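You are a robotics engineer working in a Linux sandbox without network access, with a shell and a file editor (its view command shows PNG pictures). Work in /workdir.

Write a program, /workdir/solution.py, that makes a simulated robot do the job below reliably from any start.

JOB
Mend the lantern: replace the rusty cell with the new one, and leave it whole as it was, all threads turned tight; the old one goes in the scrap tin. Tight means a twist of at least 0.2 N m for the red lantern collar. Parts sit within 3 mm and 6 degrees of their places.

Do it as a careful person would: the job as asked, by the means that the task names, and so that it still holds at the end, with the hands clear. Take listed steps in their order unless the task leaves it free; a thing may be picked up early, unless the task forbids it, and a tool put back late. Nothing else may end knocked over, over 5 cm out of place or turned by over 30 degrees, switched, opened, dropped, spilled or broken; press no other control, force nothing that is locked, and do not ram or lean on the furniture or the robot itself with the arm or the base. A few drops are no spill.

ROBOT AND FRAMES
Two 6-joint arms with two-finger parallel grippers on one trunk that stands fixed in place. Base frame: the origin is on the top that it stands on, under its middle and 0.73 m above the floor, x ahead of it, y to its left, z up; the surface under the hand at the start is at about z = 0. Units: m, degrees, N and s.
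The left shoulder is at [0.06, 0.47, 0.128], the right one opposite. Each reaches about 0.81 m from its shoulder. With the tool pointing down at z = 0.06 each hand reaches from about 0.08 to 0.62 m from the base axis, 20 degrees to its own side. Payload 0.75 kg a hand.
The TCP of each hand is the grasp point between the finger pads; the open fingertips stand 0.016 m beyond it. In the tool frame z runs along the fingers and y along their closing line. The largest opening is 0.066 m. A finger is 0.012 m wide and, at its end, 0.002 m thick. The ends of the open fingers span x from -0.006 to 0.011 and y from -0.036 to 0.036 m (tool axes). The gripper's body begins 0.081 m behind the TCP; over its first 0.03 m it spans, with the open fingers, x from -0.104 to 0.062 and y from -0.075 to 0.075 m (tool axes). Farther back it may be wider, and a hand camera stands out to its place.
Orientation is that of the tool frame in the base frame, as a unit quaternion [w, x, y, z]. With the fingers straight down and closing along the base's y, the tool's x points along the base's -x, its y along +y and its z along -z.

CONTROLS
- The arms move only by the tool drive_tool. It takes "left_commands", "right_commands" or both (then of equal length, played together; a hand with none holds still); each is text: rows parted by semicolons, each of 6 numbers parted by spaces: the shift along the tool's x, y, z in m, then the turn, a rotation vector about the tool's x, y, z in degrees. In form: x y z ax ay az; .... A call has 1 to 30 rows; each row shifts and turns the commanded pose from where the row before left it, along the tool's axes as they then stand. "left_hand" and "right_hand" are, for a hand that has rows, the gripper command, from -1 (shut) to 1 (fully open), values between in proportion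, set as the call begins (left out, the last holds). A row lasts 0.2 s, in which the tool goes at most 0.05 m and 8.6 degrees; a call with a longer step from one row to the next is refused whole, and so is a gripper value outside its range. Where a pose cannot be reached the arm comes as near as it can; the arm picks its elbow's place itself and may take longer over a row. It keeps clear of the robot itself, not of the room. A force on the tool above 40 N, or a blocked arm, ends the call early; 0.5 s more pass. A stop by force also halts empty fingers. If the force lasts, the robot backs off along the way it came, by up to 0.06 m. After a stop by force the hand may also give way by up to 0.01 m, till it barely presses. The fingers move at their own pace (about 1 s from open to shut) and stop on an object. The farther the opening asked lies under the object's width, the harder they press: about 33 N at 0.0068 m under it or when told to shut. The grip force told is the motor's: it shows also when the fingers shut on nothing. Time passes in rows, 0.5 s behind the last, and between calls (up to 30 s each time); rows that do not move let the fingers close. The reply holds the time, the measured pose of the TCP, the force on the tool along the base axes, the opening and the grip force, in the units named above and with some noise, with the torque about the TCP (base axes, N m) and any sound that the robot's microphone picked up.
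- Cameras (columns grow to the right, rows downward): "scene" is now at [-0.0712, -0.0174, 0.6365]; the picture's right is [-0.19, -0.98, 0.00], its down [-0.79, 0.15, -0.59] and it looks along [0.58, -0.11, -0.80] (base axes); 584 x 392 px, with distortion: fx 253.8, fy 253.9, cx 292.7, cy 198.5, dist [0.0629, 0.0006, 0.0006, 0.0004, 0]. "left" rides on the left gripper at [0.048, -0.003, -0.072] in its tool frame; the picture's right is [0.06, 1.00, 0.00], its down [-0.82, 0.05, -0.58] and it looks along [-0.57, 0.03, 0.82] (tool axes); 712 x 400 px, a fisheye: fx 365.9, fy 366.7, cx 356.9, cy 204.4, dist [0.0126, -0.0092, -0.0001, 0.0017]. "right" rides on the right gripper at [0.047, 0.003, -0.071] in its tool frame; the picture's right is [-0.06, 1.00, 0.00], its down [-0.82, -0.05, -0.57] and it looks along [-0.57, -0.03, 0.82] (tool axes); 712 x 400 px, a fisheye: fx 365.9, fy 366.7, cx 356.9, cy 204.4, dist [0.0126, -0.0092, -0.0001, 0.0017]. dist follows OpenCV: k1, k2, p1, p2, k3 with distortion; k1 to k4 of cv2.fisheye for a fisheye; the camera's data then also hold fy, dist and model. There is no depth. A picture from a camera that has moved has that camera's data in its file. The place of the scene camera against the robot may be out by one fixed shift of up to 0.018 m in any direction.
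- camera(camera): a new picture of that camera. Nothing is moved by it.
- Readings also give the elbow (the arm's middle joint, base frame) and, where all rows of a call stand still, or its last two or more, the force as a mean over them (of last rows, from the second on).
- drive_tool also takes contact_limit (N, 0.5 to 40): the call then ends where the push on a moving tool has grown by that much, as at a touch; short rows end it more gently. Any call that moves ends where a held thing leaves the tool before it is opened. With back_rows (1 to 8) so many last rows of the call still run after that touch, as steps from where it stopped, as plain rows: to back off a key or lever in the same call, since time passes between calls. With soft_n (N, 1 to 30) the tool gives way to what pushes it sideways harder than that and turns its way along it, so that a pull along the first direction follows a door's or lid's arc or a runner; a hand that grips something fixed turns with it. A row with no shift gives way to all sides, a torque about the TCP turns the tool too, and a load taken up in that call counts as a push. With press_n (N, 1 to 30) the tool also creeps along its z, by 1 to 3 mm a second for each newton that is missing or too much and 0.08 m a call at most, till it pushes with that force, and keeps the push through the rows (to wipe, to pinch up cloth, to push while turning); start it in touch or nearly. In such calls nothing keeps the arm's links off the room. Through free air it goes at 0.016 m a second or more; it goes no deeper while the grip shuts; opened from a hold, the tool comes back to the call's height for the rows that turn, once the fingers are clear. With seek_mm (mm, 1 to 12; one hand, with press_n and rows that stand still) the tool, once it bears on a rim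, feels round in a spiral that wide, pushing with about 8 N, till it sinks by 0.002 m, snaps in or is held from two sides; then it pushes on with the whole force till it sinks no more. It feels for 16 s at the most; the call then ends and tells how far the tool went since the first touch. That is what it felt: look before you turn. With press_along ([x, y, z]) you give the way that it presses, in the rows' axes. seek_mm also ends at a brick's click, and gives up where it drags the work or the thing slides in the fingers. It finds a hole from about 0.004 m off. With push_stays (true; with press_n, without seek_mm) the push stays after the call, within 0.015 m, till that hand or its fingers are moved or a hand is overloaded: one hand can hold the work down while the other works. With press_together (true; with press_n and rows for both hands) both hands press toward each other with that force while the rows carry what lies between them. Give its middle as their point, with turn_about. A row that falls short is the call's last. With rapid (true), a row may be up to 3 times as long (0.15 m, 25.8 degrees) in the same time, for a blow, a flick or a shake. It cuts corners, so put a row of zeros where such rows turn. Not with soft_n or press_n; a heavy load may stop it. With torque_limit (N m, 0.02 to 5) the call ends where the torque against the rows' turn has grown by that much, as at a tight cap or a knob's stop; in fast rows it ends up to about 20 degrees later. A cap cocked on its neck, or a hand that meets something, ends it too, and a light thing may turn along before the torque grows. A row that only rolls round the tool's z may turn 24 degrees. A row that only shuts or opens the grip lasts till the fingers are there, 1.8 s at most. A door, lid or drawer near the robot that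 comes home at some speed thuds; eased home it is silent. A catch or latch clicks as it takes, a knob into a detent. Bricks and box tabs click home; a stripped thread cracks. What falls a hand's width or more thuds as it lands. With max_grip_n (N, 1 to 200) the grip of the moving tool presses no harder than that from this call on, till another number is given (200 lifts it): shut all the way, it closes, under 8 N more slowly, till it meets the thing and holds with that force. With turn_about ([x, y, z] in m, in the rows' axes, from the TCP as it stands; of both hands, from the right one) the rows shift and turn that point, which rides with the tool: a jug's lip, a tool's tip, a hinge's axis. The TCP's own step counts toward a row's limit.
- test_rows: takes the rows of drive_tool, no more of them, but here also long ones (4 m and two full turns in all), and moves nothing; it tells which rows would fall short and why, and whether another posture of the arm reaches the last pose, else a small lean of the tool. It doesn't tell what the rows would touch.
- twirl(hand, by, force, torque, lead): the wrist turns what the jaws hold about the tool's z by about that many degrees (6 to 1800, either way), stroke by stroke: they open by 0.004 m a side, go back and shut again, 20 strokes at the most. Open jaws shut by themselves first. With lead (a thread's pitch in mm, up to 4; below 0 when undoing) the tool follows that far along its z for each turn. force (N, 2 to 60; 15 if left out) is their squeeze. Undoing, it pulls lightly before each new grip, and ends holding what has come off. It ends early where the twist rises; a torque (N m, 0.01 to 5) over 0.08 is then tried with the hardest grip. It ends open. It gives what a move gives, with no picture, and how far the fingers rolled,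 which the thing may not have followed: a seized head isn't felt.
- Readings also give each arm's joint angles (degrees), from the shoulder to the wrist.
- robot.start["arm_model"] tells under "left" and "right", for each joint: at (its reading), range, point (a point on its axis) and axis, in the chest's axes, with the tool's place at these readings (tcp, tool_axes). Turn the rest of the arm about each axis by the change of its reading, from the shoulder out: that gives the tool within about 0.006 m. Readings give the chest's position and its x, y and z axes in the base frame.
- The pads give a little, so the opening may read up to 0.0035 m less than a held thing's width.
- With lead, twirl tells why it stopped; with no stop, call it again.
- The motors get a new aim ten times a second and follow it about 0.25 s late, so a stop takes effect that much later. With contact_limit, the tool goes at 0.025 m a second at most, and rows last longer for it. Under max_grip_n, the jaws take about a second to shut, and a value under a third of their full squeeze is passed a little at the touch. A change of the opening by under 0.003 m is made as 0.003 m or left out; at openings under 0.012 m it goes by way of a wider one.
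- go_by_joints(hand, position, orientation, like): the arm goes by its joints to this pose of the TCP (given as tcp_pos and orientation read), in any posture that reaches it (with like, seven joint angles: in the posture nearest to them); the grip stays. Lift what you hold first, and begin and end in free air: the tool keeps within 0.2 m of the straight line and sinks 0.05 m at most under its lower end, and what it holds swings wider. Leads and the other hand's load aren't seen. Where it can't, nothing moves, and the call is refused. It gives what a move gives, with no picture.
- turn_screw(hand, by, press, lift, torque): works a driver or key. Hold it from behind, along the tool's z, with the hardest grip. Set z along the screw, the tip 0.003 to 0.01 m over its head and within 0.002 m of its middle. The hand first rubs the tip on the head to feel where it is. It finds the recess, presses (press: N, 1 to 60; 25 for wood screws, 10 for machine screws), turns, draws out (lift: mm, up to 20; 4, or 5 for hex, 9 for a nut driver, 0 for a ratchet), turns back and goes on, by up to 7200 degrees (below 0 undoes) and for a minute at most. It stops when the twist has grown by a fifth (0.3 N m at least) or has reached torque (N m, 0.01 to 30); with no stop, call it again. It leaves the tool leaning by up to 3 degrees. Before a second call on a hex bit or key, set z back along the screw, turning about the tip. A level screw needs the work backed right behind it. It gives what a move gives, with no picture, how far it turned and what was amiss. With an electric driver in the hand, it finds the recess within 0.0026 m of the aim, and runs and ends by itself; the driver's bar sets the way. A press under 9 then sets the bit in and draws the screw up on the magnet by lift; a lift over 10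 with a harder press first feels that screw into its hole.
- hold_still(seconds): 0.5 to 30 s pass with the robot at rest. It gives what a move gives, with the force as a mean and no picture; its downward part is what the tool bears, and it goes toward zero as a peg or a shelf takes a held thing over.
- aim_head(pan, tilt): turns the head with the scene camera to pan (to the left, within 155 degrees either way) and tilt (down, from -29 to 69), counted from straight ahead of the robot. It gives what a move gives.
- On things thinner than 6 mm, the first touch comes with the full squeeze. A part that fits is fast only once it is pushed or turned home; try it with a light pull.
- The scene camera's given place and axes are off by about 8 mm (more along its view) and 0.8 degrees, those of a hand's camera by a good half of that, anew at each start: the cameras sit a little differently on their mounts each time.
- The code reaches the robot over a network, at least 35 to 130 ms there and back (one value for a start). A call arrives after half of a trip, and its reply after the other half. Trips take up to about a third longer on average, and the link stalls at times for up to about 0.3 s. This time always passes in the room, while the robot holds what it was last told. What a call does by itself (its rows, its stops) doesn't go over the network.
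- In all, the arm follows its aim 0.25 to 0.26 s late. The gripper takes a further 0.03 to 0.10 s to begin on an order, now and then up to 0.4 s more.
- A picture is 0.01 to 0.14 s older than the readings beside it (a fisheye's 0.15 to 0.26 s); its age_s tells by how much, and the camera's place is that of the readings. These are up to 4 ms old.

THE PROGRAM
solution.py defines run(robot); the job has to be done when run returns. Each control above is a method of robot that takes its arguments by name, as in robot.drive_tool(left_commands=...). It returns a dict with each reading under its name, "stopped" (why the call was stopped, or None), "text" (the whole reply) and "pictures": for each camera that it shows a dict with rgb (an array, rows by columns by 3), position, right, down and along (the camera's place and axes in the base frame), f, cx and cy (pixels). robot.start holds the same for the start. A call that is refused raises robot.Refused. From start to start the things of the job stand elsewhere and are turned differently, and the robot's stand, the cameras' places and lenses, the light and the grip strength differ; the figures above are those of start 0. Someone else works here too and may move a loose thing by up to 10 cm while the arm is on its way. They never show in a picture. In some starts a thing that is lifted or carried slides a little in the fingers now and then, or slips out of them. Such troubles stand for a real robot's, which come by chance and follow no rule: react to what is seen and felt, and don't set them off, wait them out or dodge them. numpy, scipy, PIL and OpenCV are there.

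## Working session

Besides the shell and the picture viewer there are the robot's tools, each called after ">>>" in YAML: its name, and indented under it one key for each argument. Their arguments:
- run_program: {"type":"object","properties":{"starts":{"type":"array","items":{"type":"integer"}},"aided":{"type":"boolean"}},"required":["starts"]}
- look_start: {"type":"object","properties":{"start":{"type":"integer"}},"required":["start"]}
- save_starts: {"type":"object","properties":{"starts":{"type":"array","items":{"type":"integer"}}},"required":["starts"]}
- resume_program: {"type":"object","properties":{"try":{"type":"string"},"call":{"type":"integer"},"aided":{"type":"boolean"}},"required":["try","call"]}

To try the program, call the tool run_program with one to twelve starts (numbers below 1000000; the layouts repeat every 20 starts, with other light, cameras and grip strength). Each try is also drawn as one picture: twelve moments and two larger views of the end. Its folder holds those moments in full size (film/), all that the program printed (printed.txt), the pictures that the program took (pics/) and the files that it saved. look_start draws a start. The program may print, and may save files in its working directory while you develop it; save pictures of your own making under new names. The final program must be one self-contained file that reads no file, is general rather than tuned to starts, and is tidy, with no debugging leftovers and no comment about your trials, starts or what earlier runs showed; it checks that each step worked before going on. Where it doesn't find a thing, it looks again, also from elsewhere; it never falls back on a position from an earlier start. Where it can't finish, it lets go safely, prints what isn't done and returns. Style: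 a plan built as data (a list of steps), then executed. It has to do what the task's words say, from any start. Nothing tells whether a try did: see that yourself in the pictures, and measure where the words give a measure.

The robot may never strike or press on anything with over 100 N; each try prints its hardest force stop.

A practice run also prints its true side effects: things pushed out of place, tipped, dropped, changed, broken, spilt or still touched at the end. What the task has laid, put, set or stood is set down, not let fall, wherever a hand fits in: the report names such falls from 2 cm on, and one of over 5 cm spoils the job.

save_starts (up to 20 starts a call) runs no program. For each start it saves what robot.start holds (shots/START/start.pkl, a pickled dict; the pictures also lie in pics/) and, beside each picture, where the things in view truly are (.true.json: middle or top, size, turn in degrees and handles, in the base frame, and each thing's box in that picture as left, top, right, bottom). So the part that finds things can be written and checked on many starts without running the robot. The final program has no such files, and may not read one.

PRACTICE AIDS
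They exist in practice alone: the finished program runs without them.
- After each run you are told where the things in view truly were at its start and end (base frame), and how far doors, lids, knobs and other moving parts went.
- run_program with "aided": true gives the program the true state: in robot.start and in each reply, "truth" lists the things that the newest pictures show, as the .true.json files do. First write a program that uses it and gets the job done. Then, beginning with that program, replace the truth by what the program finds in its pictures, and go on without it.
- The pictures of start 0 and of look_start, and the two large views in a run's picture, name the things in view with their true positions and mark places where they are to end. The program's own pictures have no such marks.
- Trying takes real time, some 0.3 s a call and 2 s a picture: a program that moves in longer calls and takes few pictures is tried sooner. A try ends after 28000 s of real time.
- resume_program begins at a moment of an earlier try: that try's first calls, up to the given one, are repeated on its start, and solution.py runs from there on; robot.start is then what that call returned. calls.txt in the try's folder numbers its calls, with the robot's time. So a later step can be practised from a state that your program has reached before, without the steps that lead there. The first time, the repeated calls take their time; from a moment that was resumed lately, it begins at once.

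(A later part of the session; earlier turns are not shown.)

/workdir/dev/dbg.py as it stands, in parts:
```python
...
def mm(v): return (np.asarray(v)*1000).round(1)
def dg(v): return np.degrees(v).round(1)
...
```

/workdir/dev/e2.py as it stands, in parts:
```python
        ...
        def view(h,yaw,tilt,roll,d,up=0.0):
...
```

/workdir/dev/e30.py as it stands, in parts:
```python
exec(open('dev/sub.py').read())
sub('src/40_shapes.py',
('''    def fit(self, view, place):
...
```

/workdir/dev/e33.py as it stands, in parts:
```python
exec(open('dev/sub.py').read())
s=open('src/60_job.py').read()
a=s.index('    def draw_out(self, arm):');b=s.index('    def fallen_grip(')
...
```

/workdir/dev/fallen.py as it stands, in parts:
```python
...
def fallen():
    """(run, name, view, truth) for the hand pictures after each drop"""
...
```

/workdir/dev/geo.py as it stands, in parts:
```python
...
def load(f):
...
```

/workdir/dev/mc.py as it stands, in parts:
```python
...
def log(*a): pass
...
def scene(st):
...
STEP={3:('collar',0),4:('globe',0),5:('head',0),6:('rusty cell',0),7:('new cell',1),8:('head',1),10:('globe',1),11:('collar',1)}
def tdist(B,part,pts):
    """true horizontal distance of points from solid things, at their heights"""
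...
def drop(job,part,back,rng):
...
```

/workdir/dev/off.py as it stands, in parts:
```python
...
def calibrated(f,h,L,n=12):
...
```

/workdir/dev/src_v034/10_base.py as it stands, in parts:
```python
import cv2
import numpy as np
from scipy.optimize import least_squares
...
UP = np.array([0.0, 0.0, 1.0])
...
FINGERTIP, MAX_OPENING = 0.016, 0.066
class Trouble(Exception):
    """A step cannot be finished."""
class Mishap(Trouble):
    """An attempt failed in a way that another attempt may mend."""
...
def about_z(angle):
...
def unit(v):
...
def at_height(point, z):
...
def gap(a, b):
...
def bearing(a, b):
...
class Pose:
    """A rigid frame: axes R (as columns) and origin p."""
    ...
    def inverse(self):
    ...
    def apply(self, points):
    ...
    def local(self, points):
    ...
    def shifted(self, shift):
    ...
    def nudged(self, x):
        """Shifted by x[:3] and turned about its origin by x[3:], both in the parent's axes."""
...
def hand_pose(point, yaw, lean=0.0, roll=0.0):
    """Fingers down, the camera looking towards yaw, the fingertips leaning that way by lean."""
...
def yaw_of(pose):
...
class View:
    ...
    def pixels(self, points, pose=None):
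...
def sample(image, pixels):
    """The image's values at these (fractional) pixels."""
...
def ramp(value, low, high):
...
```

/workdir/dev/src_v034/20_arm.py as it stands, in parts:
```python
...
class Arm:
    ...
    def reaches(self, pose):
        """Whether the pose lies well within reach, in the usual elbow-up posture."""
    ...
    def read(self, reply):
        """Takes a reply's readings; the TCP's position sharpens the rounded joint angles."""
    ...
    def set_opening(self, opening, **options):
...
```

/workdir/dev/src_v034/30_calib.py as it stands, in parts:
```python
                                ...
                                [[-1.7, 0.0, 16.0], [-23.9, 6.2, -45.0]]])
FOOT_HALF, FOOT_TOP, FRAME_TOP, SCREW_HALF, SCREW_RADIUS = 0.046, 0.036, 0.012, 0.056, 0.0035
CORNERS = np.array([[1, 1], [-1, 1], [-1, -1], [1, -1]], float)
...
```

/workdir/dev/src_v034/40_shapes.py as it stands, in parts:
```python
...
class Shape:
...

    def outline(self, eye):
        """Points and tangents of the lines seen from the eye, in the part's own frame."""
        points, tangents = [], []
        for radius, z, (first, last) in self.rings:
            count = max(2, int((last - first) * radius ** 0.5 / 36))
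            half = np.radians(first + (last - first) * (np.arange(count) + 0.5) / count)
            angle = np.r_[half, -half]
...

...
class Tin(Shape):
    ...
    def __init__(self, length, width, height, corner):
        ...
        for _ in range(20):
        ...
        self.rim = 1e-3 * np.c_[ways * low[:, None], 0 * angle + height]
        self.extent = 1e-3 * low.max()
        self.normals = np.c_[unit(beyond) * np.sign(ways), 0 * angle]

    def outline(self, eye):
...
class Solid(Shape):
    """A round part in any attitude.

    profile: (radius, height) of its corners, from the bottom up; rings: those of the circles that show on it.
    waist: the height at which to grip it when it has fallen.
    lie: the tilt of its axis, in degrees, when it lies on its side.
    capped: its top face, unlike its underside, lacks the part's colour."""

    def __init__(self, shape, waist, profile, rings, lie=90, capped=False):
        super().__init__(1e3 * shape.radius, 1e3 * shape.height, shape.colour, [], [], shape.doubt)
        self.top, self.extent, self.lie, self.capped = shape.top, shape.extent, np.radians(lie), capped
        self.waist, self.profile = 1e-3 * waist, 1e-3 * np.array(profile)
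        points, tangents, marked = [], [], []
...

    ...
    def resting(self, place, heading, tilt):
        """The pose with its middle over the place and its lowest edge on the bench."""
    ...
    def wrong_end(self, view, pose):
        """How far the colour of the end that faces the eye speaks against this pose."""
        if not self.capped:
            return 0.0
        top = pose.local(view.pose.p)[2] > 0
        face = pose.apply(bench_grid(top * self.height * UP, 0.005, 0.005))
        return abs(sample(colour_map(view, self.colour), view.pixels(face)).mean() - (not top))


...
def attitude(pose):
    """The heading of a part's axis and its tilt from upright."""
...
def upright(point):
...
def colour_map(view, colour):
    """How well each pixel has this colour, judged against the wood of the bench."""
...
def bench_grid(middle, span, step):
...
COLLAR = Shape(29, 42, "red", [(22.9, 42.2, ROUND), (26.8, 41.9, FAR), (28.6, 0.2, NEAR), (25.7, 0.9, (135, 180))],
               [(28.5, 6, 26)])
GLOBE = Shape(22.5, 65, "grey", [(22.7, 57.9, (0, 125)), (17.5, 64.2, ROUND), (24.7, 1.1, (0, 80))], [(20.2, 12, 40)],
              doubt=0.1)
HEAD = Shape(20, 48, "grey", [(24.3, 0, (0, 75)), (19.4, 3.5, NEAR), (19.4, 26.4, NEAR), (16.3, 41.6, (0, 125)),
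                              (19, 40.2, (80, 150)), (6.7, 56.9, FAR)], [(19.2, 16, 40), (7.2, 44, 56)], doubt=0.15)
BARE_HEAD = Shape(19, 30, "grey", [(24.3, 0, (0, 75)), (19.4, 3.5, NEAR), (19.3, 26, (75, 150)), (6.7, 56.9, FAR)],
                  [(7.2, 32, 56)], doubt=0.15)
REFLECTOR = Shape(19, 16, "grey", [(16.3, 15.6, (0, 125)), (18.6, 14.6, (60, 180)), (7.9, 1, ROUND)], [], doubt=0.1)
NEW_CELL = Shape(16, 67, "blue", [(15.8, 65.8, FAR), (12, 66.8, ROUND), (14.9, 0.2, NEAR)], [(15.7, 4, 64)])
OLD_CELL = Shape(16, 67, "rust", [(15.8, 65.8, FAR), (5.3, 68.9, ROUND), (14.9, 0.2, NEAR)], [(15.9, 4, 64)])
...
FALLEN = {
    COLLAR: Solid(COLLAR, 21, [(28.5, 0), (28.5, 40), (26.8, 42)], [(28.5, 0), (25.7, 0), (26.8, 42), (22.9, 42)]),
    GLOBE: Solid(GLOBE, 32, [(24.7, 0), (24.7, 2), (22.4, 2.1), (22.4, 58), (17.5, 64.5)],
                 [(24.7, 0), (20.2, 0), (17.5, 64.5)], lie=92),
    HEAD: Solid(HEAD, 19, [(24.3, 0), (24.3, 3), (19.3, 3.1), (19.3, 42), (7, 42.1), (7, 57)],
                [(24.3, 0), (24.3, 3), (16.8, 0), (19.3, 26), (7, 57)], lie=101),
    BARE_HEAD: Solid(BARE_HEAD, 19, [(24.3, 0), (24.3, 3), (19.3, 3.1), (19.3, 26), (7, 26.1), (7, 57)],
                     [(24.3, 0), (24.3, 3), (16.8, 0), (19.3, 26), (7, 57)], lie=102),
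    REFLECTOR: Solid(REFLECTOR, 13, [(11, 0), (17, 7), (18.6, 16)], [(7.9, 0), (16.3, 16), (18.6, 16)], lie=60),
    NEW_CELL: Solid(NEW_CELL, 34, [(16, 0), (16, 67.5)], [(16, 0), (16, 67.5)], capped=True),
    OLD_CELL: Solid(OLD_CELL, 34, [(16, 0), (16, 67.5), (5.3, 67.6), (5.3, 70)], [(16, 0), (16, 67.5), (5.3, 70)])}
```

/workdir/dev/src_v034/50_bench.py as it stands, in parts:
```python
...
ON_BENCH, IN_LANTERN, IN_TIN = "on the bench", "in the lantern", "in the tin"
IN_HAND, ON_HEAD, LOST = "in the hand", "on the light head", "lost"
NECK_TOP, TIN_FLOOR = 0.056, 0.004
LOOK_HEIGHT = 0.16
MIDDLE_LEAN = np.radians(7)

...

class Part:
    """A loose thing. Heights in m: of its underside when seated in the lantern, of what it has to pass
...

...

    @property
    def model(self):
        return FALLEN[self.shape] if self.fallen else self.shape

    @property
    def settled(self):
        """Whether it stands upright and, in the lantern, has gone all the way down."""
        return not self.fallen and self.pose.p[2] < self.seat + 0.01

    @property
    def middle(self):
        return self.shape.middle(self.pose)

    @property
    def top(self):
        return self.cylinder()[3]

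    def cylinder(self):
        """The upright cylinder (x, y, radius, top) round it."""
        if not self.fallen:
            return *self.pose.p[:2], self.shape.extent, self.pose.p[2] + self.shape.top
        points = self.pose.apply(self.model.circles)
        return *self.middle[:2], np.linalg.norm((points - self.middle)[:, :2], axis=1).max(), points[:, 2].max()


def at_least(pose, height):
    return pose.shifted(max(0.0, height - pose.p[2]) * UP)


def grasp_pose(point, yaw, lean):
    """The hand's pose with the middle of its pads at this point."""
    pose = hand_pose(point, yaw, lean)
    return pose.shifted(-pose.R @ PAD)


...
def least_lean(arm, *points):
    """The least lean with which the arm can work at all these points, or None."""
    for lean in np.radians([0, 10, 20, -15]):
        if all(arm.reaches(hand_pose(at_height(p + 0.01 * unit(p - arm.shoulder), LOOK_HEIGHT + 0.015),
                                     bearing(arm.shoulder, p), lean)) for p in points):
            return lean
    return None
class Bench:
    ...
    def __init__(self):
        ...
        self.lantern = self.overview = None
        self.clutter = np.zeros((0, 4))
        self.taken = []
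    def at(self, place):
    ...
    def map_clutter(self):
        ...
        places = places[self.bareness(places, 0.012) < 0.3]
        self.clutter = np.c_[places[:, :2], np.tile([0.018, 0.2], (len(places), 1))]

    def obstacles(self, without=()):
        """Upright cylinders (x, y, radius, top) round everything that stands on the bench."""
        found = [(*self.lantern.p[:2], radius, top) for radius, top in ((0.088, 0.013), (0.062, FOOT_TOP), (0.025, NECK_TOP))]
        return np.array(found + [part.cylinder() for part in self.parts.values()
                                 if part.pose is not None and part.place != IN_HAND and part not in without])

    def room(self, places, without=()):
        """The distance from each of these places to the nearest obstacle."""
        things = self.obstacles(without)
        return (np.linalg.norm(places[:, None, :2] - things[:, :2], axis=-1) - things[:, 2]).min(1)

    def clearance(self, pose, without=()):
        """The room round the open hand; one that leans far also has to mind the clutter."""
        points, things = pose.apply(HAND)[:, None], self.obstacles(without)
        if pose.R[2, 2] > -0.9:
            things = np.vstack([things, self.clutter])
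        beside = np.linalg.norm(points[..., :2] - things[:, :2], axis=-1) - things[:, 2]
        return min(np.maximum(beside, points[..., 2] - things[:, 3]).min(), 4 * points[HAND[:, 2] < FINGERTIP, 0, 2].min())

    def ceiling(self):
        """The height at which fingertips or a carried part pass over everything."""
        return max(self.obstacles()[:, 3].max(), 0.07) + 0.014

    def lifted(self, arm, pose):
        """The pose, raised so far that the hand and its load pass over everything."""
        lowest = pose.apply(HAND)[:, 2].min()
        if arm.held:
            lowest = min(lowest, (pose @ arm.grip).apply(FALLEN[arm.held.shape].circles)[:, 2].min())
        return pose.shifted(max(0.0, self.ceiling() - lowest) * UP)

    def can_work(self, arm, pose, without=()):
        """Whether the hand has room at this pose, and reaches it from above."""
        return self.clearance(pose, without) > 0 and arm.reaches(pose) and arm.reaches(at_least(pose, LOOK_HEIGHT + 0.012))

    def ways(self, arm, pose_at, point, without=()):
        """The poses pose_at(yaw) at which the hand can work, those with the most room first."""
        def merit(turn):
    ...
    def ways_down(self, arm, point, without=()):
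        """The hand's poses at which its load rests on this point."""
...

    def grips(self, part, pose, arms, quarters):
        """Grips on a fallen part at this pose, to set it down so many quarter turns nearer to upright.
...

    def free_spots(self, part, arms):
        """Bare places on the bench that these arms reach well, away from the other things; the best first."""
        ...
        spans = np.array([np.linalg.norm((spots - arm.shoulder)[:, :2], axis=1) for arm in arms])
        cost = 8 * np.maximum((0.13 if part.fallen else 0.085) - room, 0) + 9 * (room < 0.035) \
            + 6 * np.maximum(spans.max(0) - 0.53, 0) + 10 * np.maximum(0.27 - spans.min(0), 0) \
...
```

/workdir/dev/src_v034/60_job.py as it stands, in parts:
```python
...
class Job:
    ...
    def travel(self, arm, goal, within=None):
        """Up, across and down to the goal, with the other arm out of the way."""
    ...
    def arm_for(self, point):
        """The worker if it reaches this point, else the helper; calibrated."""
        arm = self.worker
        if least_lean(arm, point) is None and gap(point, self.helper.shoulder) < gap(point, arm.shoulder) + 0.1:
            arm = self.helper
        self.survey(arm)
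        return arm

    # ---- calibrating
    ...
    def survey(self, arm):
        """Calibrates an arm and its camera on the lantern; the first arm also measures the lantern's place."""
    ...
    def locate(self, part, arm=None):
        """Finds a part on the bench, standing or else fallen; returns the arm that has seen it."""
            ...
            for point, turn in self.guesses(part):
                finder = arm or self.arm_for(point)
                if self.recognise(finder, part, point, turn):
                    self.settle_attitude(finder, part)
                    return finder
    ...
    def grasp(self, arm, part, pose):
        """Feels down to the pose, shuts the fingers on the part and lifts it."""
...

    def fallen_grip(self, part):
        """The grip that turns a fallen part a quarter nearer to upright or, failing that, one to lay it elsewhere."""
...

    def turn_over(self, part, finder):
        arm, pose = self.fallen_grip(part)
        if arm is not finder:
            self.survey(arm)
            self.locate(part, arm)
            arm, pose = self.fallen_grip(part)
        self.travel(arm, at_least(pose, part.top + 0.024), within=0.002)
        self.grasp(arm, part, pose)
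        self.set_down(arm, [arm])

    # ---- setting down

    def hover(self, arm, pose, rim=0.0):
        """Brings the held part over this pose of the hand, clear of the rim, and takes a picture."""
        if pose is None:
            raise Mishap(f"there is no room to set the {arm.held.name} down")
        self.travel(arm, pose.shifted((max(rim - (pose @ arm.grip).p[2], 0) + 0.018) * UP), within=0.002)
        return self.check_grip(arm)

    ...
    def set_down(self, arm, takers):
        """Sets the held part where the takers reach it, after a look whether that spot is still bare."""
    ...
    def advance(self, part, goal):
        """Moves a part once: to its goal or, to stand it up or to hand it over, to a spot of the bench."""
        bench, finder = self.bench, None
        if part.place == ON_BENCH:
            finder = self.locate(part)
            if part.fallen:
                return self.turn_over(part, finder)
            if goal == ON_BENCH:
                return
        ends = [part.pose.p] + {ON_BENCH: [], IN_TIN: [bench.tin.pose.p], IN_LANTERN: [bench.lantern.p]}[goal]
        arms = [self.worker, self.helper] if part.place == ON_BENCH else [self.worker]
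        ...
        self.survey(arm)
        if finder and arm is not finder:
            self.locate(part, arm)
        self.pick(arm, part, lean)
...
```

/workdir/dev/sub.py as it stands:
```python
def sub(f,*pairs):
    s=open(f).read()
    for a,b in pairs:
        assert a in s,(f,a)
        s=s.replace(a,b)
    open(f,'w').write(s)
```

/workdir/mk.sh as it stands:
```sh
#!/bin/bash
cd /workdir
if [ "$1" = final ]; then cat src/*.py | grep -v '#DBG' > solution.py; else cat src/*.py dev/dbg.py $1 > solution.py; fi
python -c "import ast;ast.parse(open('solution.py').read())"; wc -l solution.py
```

View /workdir/dev/m.png

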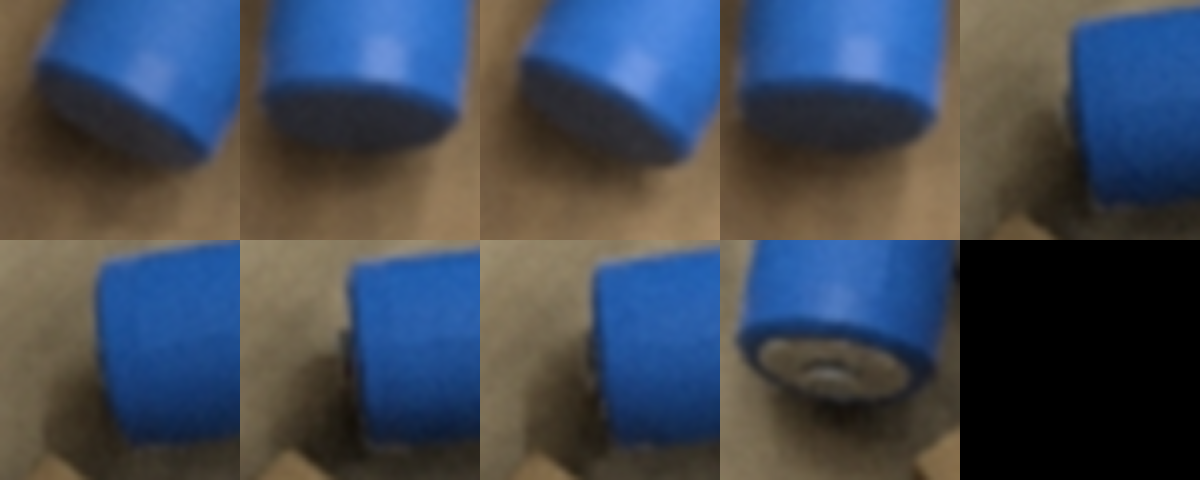

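```bash
cd /workdir && cat > /tmp/e.py <<'E'
exec(open('dev/sub.py').read())
sub('src/40_shapes.py',
('''    def outline(self, eye):
        """Points and tangents of the lines seen from the eye''','''    def box(self, pose):
        """The upright box round it: x, y, yaw, half length and width, a rounding added to these, and its top."""
        return *pose.p[:2], 0.0, 0.0, 0.0, self.extent, pose.p[2] + self.top

    def outline(self, eye):
        """Points and tangents of the lines seen from the eye'''),
('''        self.extent = 1e-3 * low.max()
        self.normals = np.c_[unit(beyond) * np.sign(ways), 0 * angle]
''','''        self.sizes = 1e-3 * np.r_[core, corner, height]
        self.normals = np.c_[unit(beyond) * np.sign(ways), 0 * angle]

    def box(self, pose):
        return *pose.p[:2], yaw_of(pose), *self.sizes
'''),
('''    waist: the height at which to grip it when it has fallen.
''','''    waists: the heights at which it may be gripped when it has fallen, the best first.
'''),
('def __init__(self, shape, waist, profile','def __init__(self, shape, waists, profile'),
('self.waist, self.profile = 1e-3 * waist, 1e-3','self.waists, self.profile = 1e-3 * np.array(waists), 1e-3'),
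('''    def outline(self, eye):
        points, tangents, distance =''','''    def box(self, pose):
        heading = attitude(pose)[0]
        points = pose.apply(self.circles) @ about_z(heading)
        low, high = points.min(0), points.max(0)
        return *(about_z(heading) @ (low + high) / 2)[:2], heading, *(high - low)[:2] / 2, 0.0, high[2]

    def outline(self, eye):
        points, tangents, distance ='''),
('''        """How far the colour of the end that faces the eye speaks against this pose."""
        if not self.capped:
            return 0.0
        top = pose.local(view.pose.p)[2] > 0
        face = pose.apply(bench_grid(top * self.height * UP, 0.005, 0.005))
        return abs(sample(colour_map(view, self.colour), view.pixels(face)).mean() - (not top))
''','''        """How far the colour of the end that faces the eye speaks against this pose; it is faint on a lying part."""
        eye = pose.local(view.pose.p)[2]
        if not self.capped or -0.03 < eye < self.height + 0.03:
            return 0.0
        face = pose.apply(bench_grid((eye > 0) * self.height * UP, 0.005, 0.005))
        colour = colour_map(view, "blue" if abs(pose.R[2, 2]) > 0.7 else "bluish")
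        return abs(sample(colour, view.pixels(face)).mean() - (eye < 0))
'''),
("capped: its top face, unlike its underside, lacks the part's colour.","capped: its underside is blue, and its top face is not."),
('''                        "rust":''','''                        "bluish": ramp(b - r, 0.22, 0.42),
                        "rust":'''),
('Solid(COLLAR, 21,','Solid(COLLAR, [21, 11, 31],'),
('Solid(GLOBE, 32,','Solid(GLOBE, [32, 18, 48],'),
('Solid(HEAD, 19,','Solid(HEAD, [19],'),
('Solid(BARE_HEAD, 19,','Solid(BARE_HEAD, [19],'),
('Solid(REFLECTOR, 13,','Solid(REFLECTOR, [13],'),
('Solid(NEW_CELL, 34,','Solid(NEW_CELL, [34, 14, 54],'),
('Solid(OLD_CELL, 34,','Solid(OLD_CELL, [34, 14, 54],'),
)
s=open('src/50_bench.py').read()
def between(a,b): return s[s.index(a):s.index(b)]
sub('src/50_bench.py',
(between('MIDDLE_LEAN = ','class Part'),'''MIDDLE_LEAN, SLANT = np.radians([7, 12])

# Points on the back of a finger (y counted from its pad), and on the gripper's body and the wrist (tool frame).
FINGER = 1e-3 * np.array([(x, y, z) for z, y, xs in ((16, 3, (-6, 9)), (0, 9, (-8, 12)), (-15, 16, (-13, 15)),
                                                     (-30, 23, (-19, 18)), (-50, 33, (-25, 0, 22))) for x in xs])
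BODY = 1e-3 * np.array([(x, y, -60) for x in (35, 70) for y in (-15, 15)]
                       + [(x, y, z) for x in np.linspace(-104, 62, 7) for y in np.linspace(-75, 75, 6) for z in (-81, -111)]
                       + [(x, y, z) for x in (-50, 0, 50) for y in (-50, 0, 50) for z in (-150, -190, -230)])


'''),
(between('    @property\n    def top','def at_least'),'''    @property
    def top(self):
        return self.model.box(self.pose)[-1]

    @property
    def span(self):
        """The opening with which the fingers go round it."""
        return min(self.width + 0.015, MAX_OPENING) if self.fallen else MAX_OPENING


def hand_points(opening=MAX_OPENING):
    finger = FINGER + [0, opening / 2, 0]
    return np.vstack([finger, finger * [1, -1, 1], BODY])


def distances(points, boxes):
    """The level distance from each of these points to each of these boxes."""
    x, y = np.moveaxis(points[:, None, :2] - boxes[:, :2], -1, 0)
    cos, sin = np.cos(boxes[:, 2]), np.sin(boxes[:, 2])
    beyond = np.abs(np.dstack([cos * x + sin * y, cos * y - sin * x])) - boxes[:, 3:5]
    return np.linalg.norm(np.maximum(beyond, 0), axis=-1) + np.minimum(beyond.max(-1), 0) - boxes[:, 5]


'''),
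('''def grasp_pose(point, yaw, lean):
    """The hand's pose with the middle of its pads at this point."""
    pose = hand_pose(point, yaw, lean)
''','''def grasp_pose(point, yaw, lean, roll=0.0):
    """The hand's pose with the middle of its pads at this point, rolled about the level line towards yaw."""
    pose = hand_pose(point, yaw, lean).nudged(np.r_[0, 0, 0, about_z(yaw)[:, 0] * roll])
'''),
('np.zeros((0, 4))','np.zeros((0, 7))'),
('np.tile([0.018, 0.2], (len(places), 1))','np.tile([0, 0, 0, 0.018, 0.2], (len(places), 1))'),
(between('    def obstacles','    def ways('),'''    def obstacles(self, without=()):
        """Boxes round everything that stands on the bench."""
        found = [(*self.lantern.p[:2], yaw_of(self.lantern), half, half, rounding, top)
                 for half, rounding, top in ((FRAME_HALF, 0.002, FRAME_TOP), (FOOT_HALF, 0.002, FOOT_TOP), (0, 0.025, NECK_TOP))]
        return np.array(found + [part.model.box(part.pose) for part in self.parts.values()
                                 if part.pose is not None and part.place != IN_HAND and part not in without])

    def room(self, places, without=()):
        """The distance from each of these places to the nearest obstacle."""
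        return distances(places, self.obstacles(without)).min(1)

    def clearance(self, pose, without=(), opening=MAX_OPENING):
        """The room round the hand; one that leans far also has to mind the bench and the clutter."""
        hand, boxes = hand_points(opening), self.obstacles(without)
        points = pose.apply(hand)
        if pose.R[2, 2] > -0.85:
            boxes = np.vstack([boxes, self.clutter])
        room = np.maximum(distances(points, boxes), points[:, 2:] - boxes[:, -1])
        return min(room.min(), 4 * points[hand[:, 2] < FINGERTIP, 2].min())

    def ceiling(self):
        """The height at which fingertips or a carried part pass over everything."""
        return max(self.obstacles()[:, -1].max(), 0.07) + 0.014

    def lifted(self, arm, pose):
        """The pose, raised so far that the hand and its load pass over everything."""
        lowest = pose.apply(hand_points())[:, 2].min()
        if arm.held:
            lowest = min(lowest, (pose @ arm.grip).apply(FALLEN[arm.held.shape].circles)[:, 2].min())
        return pose.shifted(max(0.0, self.ceiling() - lowest) * UP)

    def can_work(self, arm, pose, without=()):
        """Whether the hand has room at this pose, and reaches it from above."""
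        return self.clearance(pose, without) > 0 and arm.reaches(pose) and arm.reaches(at_least(pose, LOOK_HEIGHT + 0.012))

'''),
(between('    def grips','    def free_spots'),'''    def grips(self, part, pose, arms, turning, least_room=0.0):
        """Grips on a fallen part at this pose: for turning it a quarter nearer to upright, or else just to move it.

        Each is the arm, the hand's pose and the part's next tilt; those with the most room come first."""
        heading, tilt = attitude(pose)
        rests = np.array([SLANT, part.model.lie, np.pi])
        wanted = rests[max(np.abs(rests - tilt).argmin() - turning, 0)]
        if tilt > 3:
            sides = product(np.radians(np.arange(0, 360, 30)), (1, -1) if turning else (1,))
        else:
            sides = ((0.0, 1), (np.pi, -1))
        slants = np.radians([(0, 0)] if turning else list(product((0, -20, 20), (0,) if tilt > 3 else (0, -17, 17))))
        waists, trials = part.model.waists[:1 if turning else None], []
        for (turn, way), (lean, roll), waist in product(sides, slants, waists):
            point = pose.apply(waist * UP) + 0.002 * UP
            hand = grasp_pose(point, heading + turn, MIDDLE_LEAN + lean + way * (wanted - tilt) / 2, roll)
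            room = self.clearance(hand, [part], part.span)
            if room > least_room:
                trials.append((min(room, 0.008) - 0.004 * (abs(lean) + abs(roll)) - 0.1 * abs(waist - waists[0]), hand))
        for _, hand in sorted(trials, key=lambda trial: -trial[0]):
            for arm in arms:
                if arm.reaches(hand) and arm.reaches(hand.shifted((self.ceiling() + 0.008) * UP)):
                    yield arm, hand, wanted

    def landing(self, arm, takers):
        """The hand's pose for setting its load on a free spot, from which the takers can go on with it."""
        part = arm.held
        for spot in self.free_spots(part, takers):
            for hand in self.ways_down(arm, spot + FALLEN[part.shape].resting(spot, 0.0, part.tilt).p * UP):
                poses = [(hand @ arm.grip).nudged(np.r_[np.zeros(5), turn]) for turn in (-0.1, 0.1)]
                if part.tilt <= SLANT or all(any(self.grips(part, pose, takers, True, 0.004)) for pose in poses):
                    return hand
        raise Trouble(f"there is no free place for the {part.name}")

    def neighbour(self, part):
        """The nearest part that stands close by and may be moved, or None."""
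        others = [other for other in self.at(ON_BENCH) if other not in (part, self.tin) and not other.fallen]
        other = min(others, key=lambda other: gap(other.middle, part.middle), default=None)
        return other if other and gap(other.middle, part.middle) < 0.085 else None

'''),
('''8 * np.maximum((0.13 if part.fallen else 0.085) - room, 0) + 9 * (room < 0.035)''','''8 * np.maximum((0.13 if part.fallen else 0.1) - room, 0) + 9 * (room < 0.04)'''),
)
sub('src/30_calib.py',('FOOT_HALF, FOOT_TOP, FRAME_TOP, SCREW_HALF, SCREW_RADIUS = 0.046, 0.036, 0.012, 0.056, 0.0035','FOOT_HALF, FOOT_TOP, FRAME_HALF, FRAME_TOP = 0.046, 0.036, 0.062, 0.012\nSCREW_HALF, SCREW_RADIUS = 0.056, 0.0035'))
sub('src/10_base.py',('import cv2\n','from itertools import product\n\nimport cv2\n'))
s=open('src/60_job.py').read()
sub('src/60_job.py',
(between('    def fallen_grip','    # ---- setting down'),'''    def turn_over(self, part, finder):
        """Turns a fallen part a quarter nearer to upright or, failing that, gets more room for doing so."""
        bench, arms, neighbour = self.bench, [self.worker, self.helper], self.bench.neighbour(part)
        for turning, least_room in ((True, 0.002), (False, 0.0), (False, 0.0 if neighbour else -0.015)):
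            for arm, pose, part.tilt in bench.grips(part, part.pose, sorted(arms, key=lambda arm: arm is not finder), turning, least_room):
                log('turn over', part.name, arm.side, least_room, dg([*attitude(part.pose), part.tilt, yaw_of(pose), np.arccos(-pose.R[2, 2])]))  #DBG
                self.survey(arm)
                if arm is not finder:
                    return self.turn_over(part, self.locate(part, arm))
                self.travel(arm, at_least(pose, part.top + 0.024), within=0.002)
                arm.set_opening(part.span)
                self.grasp(arm, part, pose)
                return self.set_down(arm, [arm])
        if neighbour is None:
            raise Trouble(f"there is no room to grip the fallen {part.name}")
        self.transfer(neighbour, ON_BENCH, self.locate(neighbour))

'''),
('''        """Moves a part once: to its goal or, to stand it up or to hand it over, to a spot of the bench."""
        bench, finder = self.bench, None
        if part.place == ON_BENCH:
            finder = self.locate(part)
            if part.fallen:
                return self.turn_over(part, finder)
            if goal == ON_BENCH:
                return
''','''        """Gets a part one move nearer to standing at its goal."""
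        finder = self.locate(part) if part.place == ON_BENCH else None
        if finder and part.fallen:
            self.turn_over(part, finder)
        elif part.place != goal or goal != ON_BENCH:
            self.transfer(part, goal, finder)

    def transfer(self, part, goal, finder):
        """Moves a standing part to its goal or, to hand it over to the other arm, to a spot of the bench."""
        bench = self.bench
'''))
E
python /tmp/e.py && cat > dev/mcplan.py <<'E'
def plan(job,part,depth=0):
    B=job.bench;arms=[job.worker,job.helper];nb=B.neighbour(part)
    for q,turning,least in (('turn',True,.002),('relay',False,0),('wedge',False,0 if nb else -.015)):
        for arm,pose,part.tilt in B.grips(part,part.pose,arms,turning,least):
            arm.held,arm.grip,part.place=part,pose.inverse()@part.pose,IN_HAND
            try: hand=B.landing(arm,[arm])
            except Trouble: return 'no landing after '+q
            if part.tilt>SLANT:
                part.pose,part.place=hand@arm.grip,ON_BENCH;arm.held=None
                if depth>3: return 'no end'
                r=plan(job,part,depth+1)
                return r if r.startswith('no') else q
            return q
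    if nb is None: return 'no grip'
    for arm in arms:
        lean=least_lean(arm,nb.pose.p)
        if lean is not None: break
    else: return 'no reach nb'
    if next(B.ways(arm,lambda yaw:grasp_pose(nb.pose.p+nb.hold*UP,yaw,lean),nb.pose.p,[nb]),None) is None: return 'no room nb'
    nb.pose=upright(next(B.free_spots(nb,[job.worker])))
    r=plan(job,part,depth+1)
    return r if r.startswith('no') else 'neighbour'
E
(python dev/mc.py 4 3 4 5 6 > /tmp/o1 & python dev/mc.py 4 7 8 10 11 > /tmp/o2; wait; cat /tmp/o1 /tmp/o2)
```

```text
3 collar {'relay': 38, 'turn': 41, 'neighbour': 1}
4 globe {'turn': 43, 'relay': 37}
5 head {'relay': 59, 'turn': 17, 'neighbour': 3, 'wedge': 1}
6 rusty cell {'relay': 65, 'turn': 10, 'neighbour': 2, 'wedge': 3}
worst 2.3s
7 new cell {'relay': 58, 'turn': 21, 'wedge': 1}
8 head {'relay': 50, 'turn': 20, 'neighbour': 2}
10 globe {'turn': 51, 'relay': 19, 'no end': 2}
11 collar {'turn': 35, 'relay': 36, 'no end': 1}
worst 7.2s
```

```bash
cd /workdir && cat > /tmp/e.py <<'E'
exec(open('dev/sub.py').read())
s=open('src/60_job.py').read()
def between(a,b): return s[s.index(a):s.index(b)]
sub('src/60_job.py',
(between('    def turn_over','    # ---- setting down'),'''    def fallen_grip(self, part, arms):
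        """The arm and its pose for turning a fallen part or else for moving it; the fingers wedge in only as a last resort."""
        for turning, least_room in ((True, 0.002), (False, 0.0), (False, 0.0 if self.bench.neighbour(part) else -0.015)):
            for arm, pose, part.tilt in self.bench.grips(part, part.pose, arms, turning, least_room):
                log('turn over', part.name, arm.side, least_room, dg([*attitude(part.pose), part.tilt, yaw_of(pose), np.arccos(-pose.R[2, 2])]))  #DBG
                return arm, pose
        return None, None

    def turn_over(self, arm, part):
        """Turns a fallen part a quarter nearer to upright or, failing that, gets more room for doing so."""
        pose, neighbour = self.fallen_grip(part, [arm])[1], self.bench.neighbour(part)
        if pose:
            self.travel(arm, at_least(pose, part.top + 0.024), within=0.002)
            arm.set_opening(part.span)
            self.grasp(arm, part, pose)
            self.set_down(arm, [arm])
        elif neighbour:
            self.transfer(neighbour, ON_BENCH, self.locate(neighbour))
        else:
            raise Mishap(f"there is no room to grip the fallen {part.name}")

'''),
('''        if finder and part.fallen:
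            self.turn_over(part, finder)
''','''        if finder and part.fallen:
            arm = self.fallen_grip(part, [self.worker, self.helper])[0]
            finder = finder if arm in (None, finder) else self.locate(part, arm)
        if finder and part.fallen:
            self.turn_over(finder, part)
'''),
('''                finder = arm or self.arm_for(point)
''','''                finder = arm or self.arm_for(point)
                self.survey(finder)
'''),
('''        """The worker if it reaches this point, else the helper; calibrated."""
        arm = self.worker
        if least_lean(arm, point) is None and gap(point, self.helper.shoulder) < gap(point, arm.shoulder) + 0.1:
            arm = self.helper
        self.survey(arm)
        return arm
''','''        """The worker if it reaches this point, else the helper."""
        nearer = gap(point, self.helper.shoulder) < gap(point, self.worker.shoulder) + 0.1
        return self.helper if nearer and least_lean(self.worker, point) is None else self.worker
'''),
('''        self.survey(arm)
        if finder and arm is not finder:
''','''        if finder and arm is not finder:
'''))
E
python /tmp/e.py; grep -n "HAND\b\|cylinder(\|\.waist\b\|arm_for\|survey(" src/*.py dev/dbg.py dev/slip.py | grep -v IN_HAND; cat > /tmp/a.py <<'E'
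exec(open('dev/mc.py').read().split("if __name__")[0]);exec(open('dev/mcplan.py').read())
_p=plan
def plan(job,part,depth=0):
    print('  ',part.name,mm(part.middle),dg(attitude(part.pose)));return _p(job,part,depth)
for f,i,pose,r in pickle.load(open('dev/mcbad.pkl','rb')):
    st=[s for s in pickle.load(open(f,'rb')).values() if s['index']==i][0];job=scene(st);part=job.bench.parts[STEP[i][0]]
    part.pose,part.place,part.fallen=Pose(*pose),ON_BENCH,True
    print(f,i,r,mm(job.bench.lantern.p));print(plan(job,part))
E
python /tmp/a.py
```

```text
src/30_calib.py:60:def behind_cylinder(eye, points, radius, bottom, top):
src/30_calib.py:83:    good &= ~behind_cylinder(camera.p, points, 0.031, FOOT_TOP, LANTERN_TOP)
src/30_calib.py:115:    hidden = behind_cylinder(camera.p, SCREWS, 0.032, FOOT_TOP, LANTERN_TOP)
src/60_job.py:47:    def arm_for(self, point):
src/60_job.py:66:    def survey(self, arm):
src/60_job.py:156:                finder = arm or self.arm_for(point)
src/60_job.py:157:                self.survey(finder)
src/60_job.py:438:            arm, takers, goal, ends = self.arm_for(part.pose.p), self.arms, ON_BENCH, ends[:1]
src/60_job.py:523:        self.survey(self.worker)
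runs/027_start94/checkpoints.pkl 11 no end [321.1 105.9   0. ]
   collar [292.5 199.9  28.5] [-1. 90.]
   collar [280.8 282.   28.5] [-59.  90.]
   collar [280.8 282.   28.5] [-59.  90.]
   collar [280.8 282.   28.5] [-59.  90.]
   collar [280.8 282.   28.5] [-59.  90.]
no end
runs/027_start95/checkpoints.pkl 10 no end [325.4 158.4   0. ]
   globe [179.7  56.9  23.6] [-73.9  92. ]
   globe [160.3 169.2  23.6] [-71.6  92. ]
   globe [160.3 169.2  23.6] [-71.6  92. ]
   globe [160.3 169.2  23.6] [-71.6  92. ]
   globe [160.3 169.2  23.6] [-71.6  92. ]
no end
runs/027_start95/checkpoints.pkl 10 no end [325.4 158.4   0. ]
   globe [199.5  54.3  23.6] [-94.1  92. ]
   globe [160.3 169.2  23.6] [-71.6  92. ]
   globe [160.3 169.2  23.6] [-71.6  92. ]
   globe [160.3 169.2  23.6] [-71.6  92. ]
   globe [160.3 169.2  23.6] [-71.6  92. ]
no end
```

```bash
cd /workdir && cat > /tmp/e.py <<'E'
exec(open('dev/sub.py').read())
sub('src/50_bench.py',('for turn in (-0.1, 0.1)]','for turn in (-0.12, 0, 0.12)]'),('takers, True, 0.004))','takers, True, 0.008))'))
E
python /tmp/e.py; python /tmp/a.py | grep -v "^  "; cat > dev/mcup.py <<'E'
exec(open('dev/mc.py').read().split("if __name__")[0])
res=collections.defaultdict(collections.Counter)
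for f in sorted(glob.glob('runs/027*/checkpoints.pkl')+glob.glob('runs/034*/checkpoints.pkl')):
    for st in pickle.load(open(f,'rb')).values():
        if st['index'] not in (6,7,8,10,11): continue
        name,back=STEP[st['index']]
        for n in range(6):
            job=scene(st);B=job.bench;part=B.parts[name];m=FALLEN[part.shape]
            rng=np.random.default_rng([n,st['index'],int(f.split('start')[1].split('/')[0])])
            pose=drop(job,part,back,rng)
            pose=upright(at_height(m.middle(pose),0))
            if tdist(B,part,pose.apply(m.circles))<0: continue
            part.pose,part.place=pose,ON_BENCH
            ends=[pose.p,B.lantern.p if back else B.tin.pose.p]
            arm=next((a for a in (job.worker,job.helper) if least_lean(a,*ends) is not None),None);r='direct'
            if arm is None: arm=job.arm_for(pose.p);ends=[pose.p,next(B.free_spots(part,job.arms),pose.p)];r='handover'
            lean=least_lean(arm,*ends)
            if lean is None: r='no reach'
            elif next(B.ways(arm,lambda yaw:grasp_pose(pose.p+part.hold*UP,yaw,lean),pose.p,[part]),None) is None: r='no room'
            if r.startswith('no'): print(f[5:17],name,r,mm(pose.p),arm.side,lean,mm(B.lantern.p),mm(B.room(pose.p[None],[part])))
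            res[name][r]+=1
for k in res: print(k,dict(res[k]))
E
python dev/mcup.py
```

```text
runs/027_start94/checkpoints.pkl 11 no end [321.1 105.9   0. ]
relay
runs/027_start95/checkpoints.pkl 10 no end [325.4 158.4   0. ]
relay
runs/027_start95/checkpoints.pkl 10 no end [325.4 158.4   0. ]
relay
027_start83/ collar no room [270.1 394.3   0. ] left 0.0 [326.1 160.4   0. ] [170.]
027_start86/ collar no room [243.  341.5   0. ] left 0.0 [288.3 114.1   0. ] [164.]
034_start107 collar no room [201.3 301.5   0. ] left 0.0 [280.5  63.    0. ] [175.8]
rusty cell {'handover': 31, 'direct': 74}
new cell {'direct': 101, 'handover': 15}
head {'direct': 106}
globe {'direct': 106}
collar {'direct': 102, 'no room': 3}
```

```bash
cd /workdir && cat > /tmp/e.py <<'E'
exec(open('dev/sub.py').read())
sub('src/50_bench.py',('''        if all(arm.reaches(hand_pose(at_height(p + 0.01 * unit(p - arm.shoulder), LOOK_HEIGHT + 0.015),
                                     bearing(arm.shoulder, p), lean)) for p in points):
''','''        if all(arm.reaches(hand_pose(at_height(point + margin * unit(point - arm.shoulder), LOOK_HEIGHT + 0.015),
                                     bearing(arm.shoulder, point), lean)) for point in points for margin in (0.01, -0.01)):
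'''))
E
python /tmp/e.py; python dev/mcup.py; ./mk.sh dev/slip.py
```

```text
rusty cell {'handover': 31, 'direct': 74}
new cell {'direct': 101, 'handover': 15}
head {'direct': 106}
globe {'direct': 106}
collar {'direct': 105}
2071 solution.py
```

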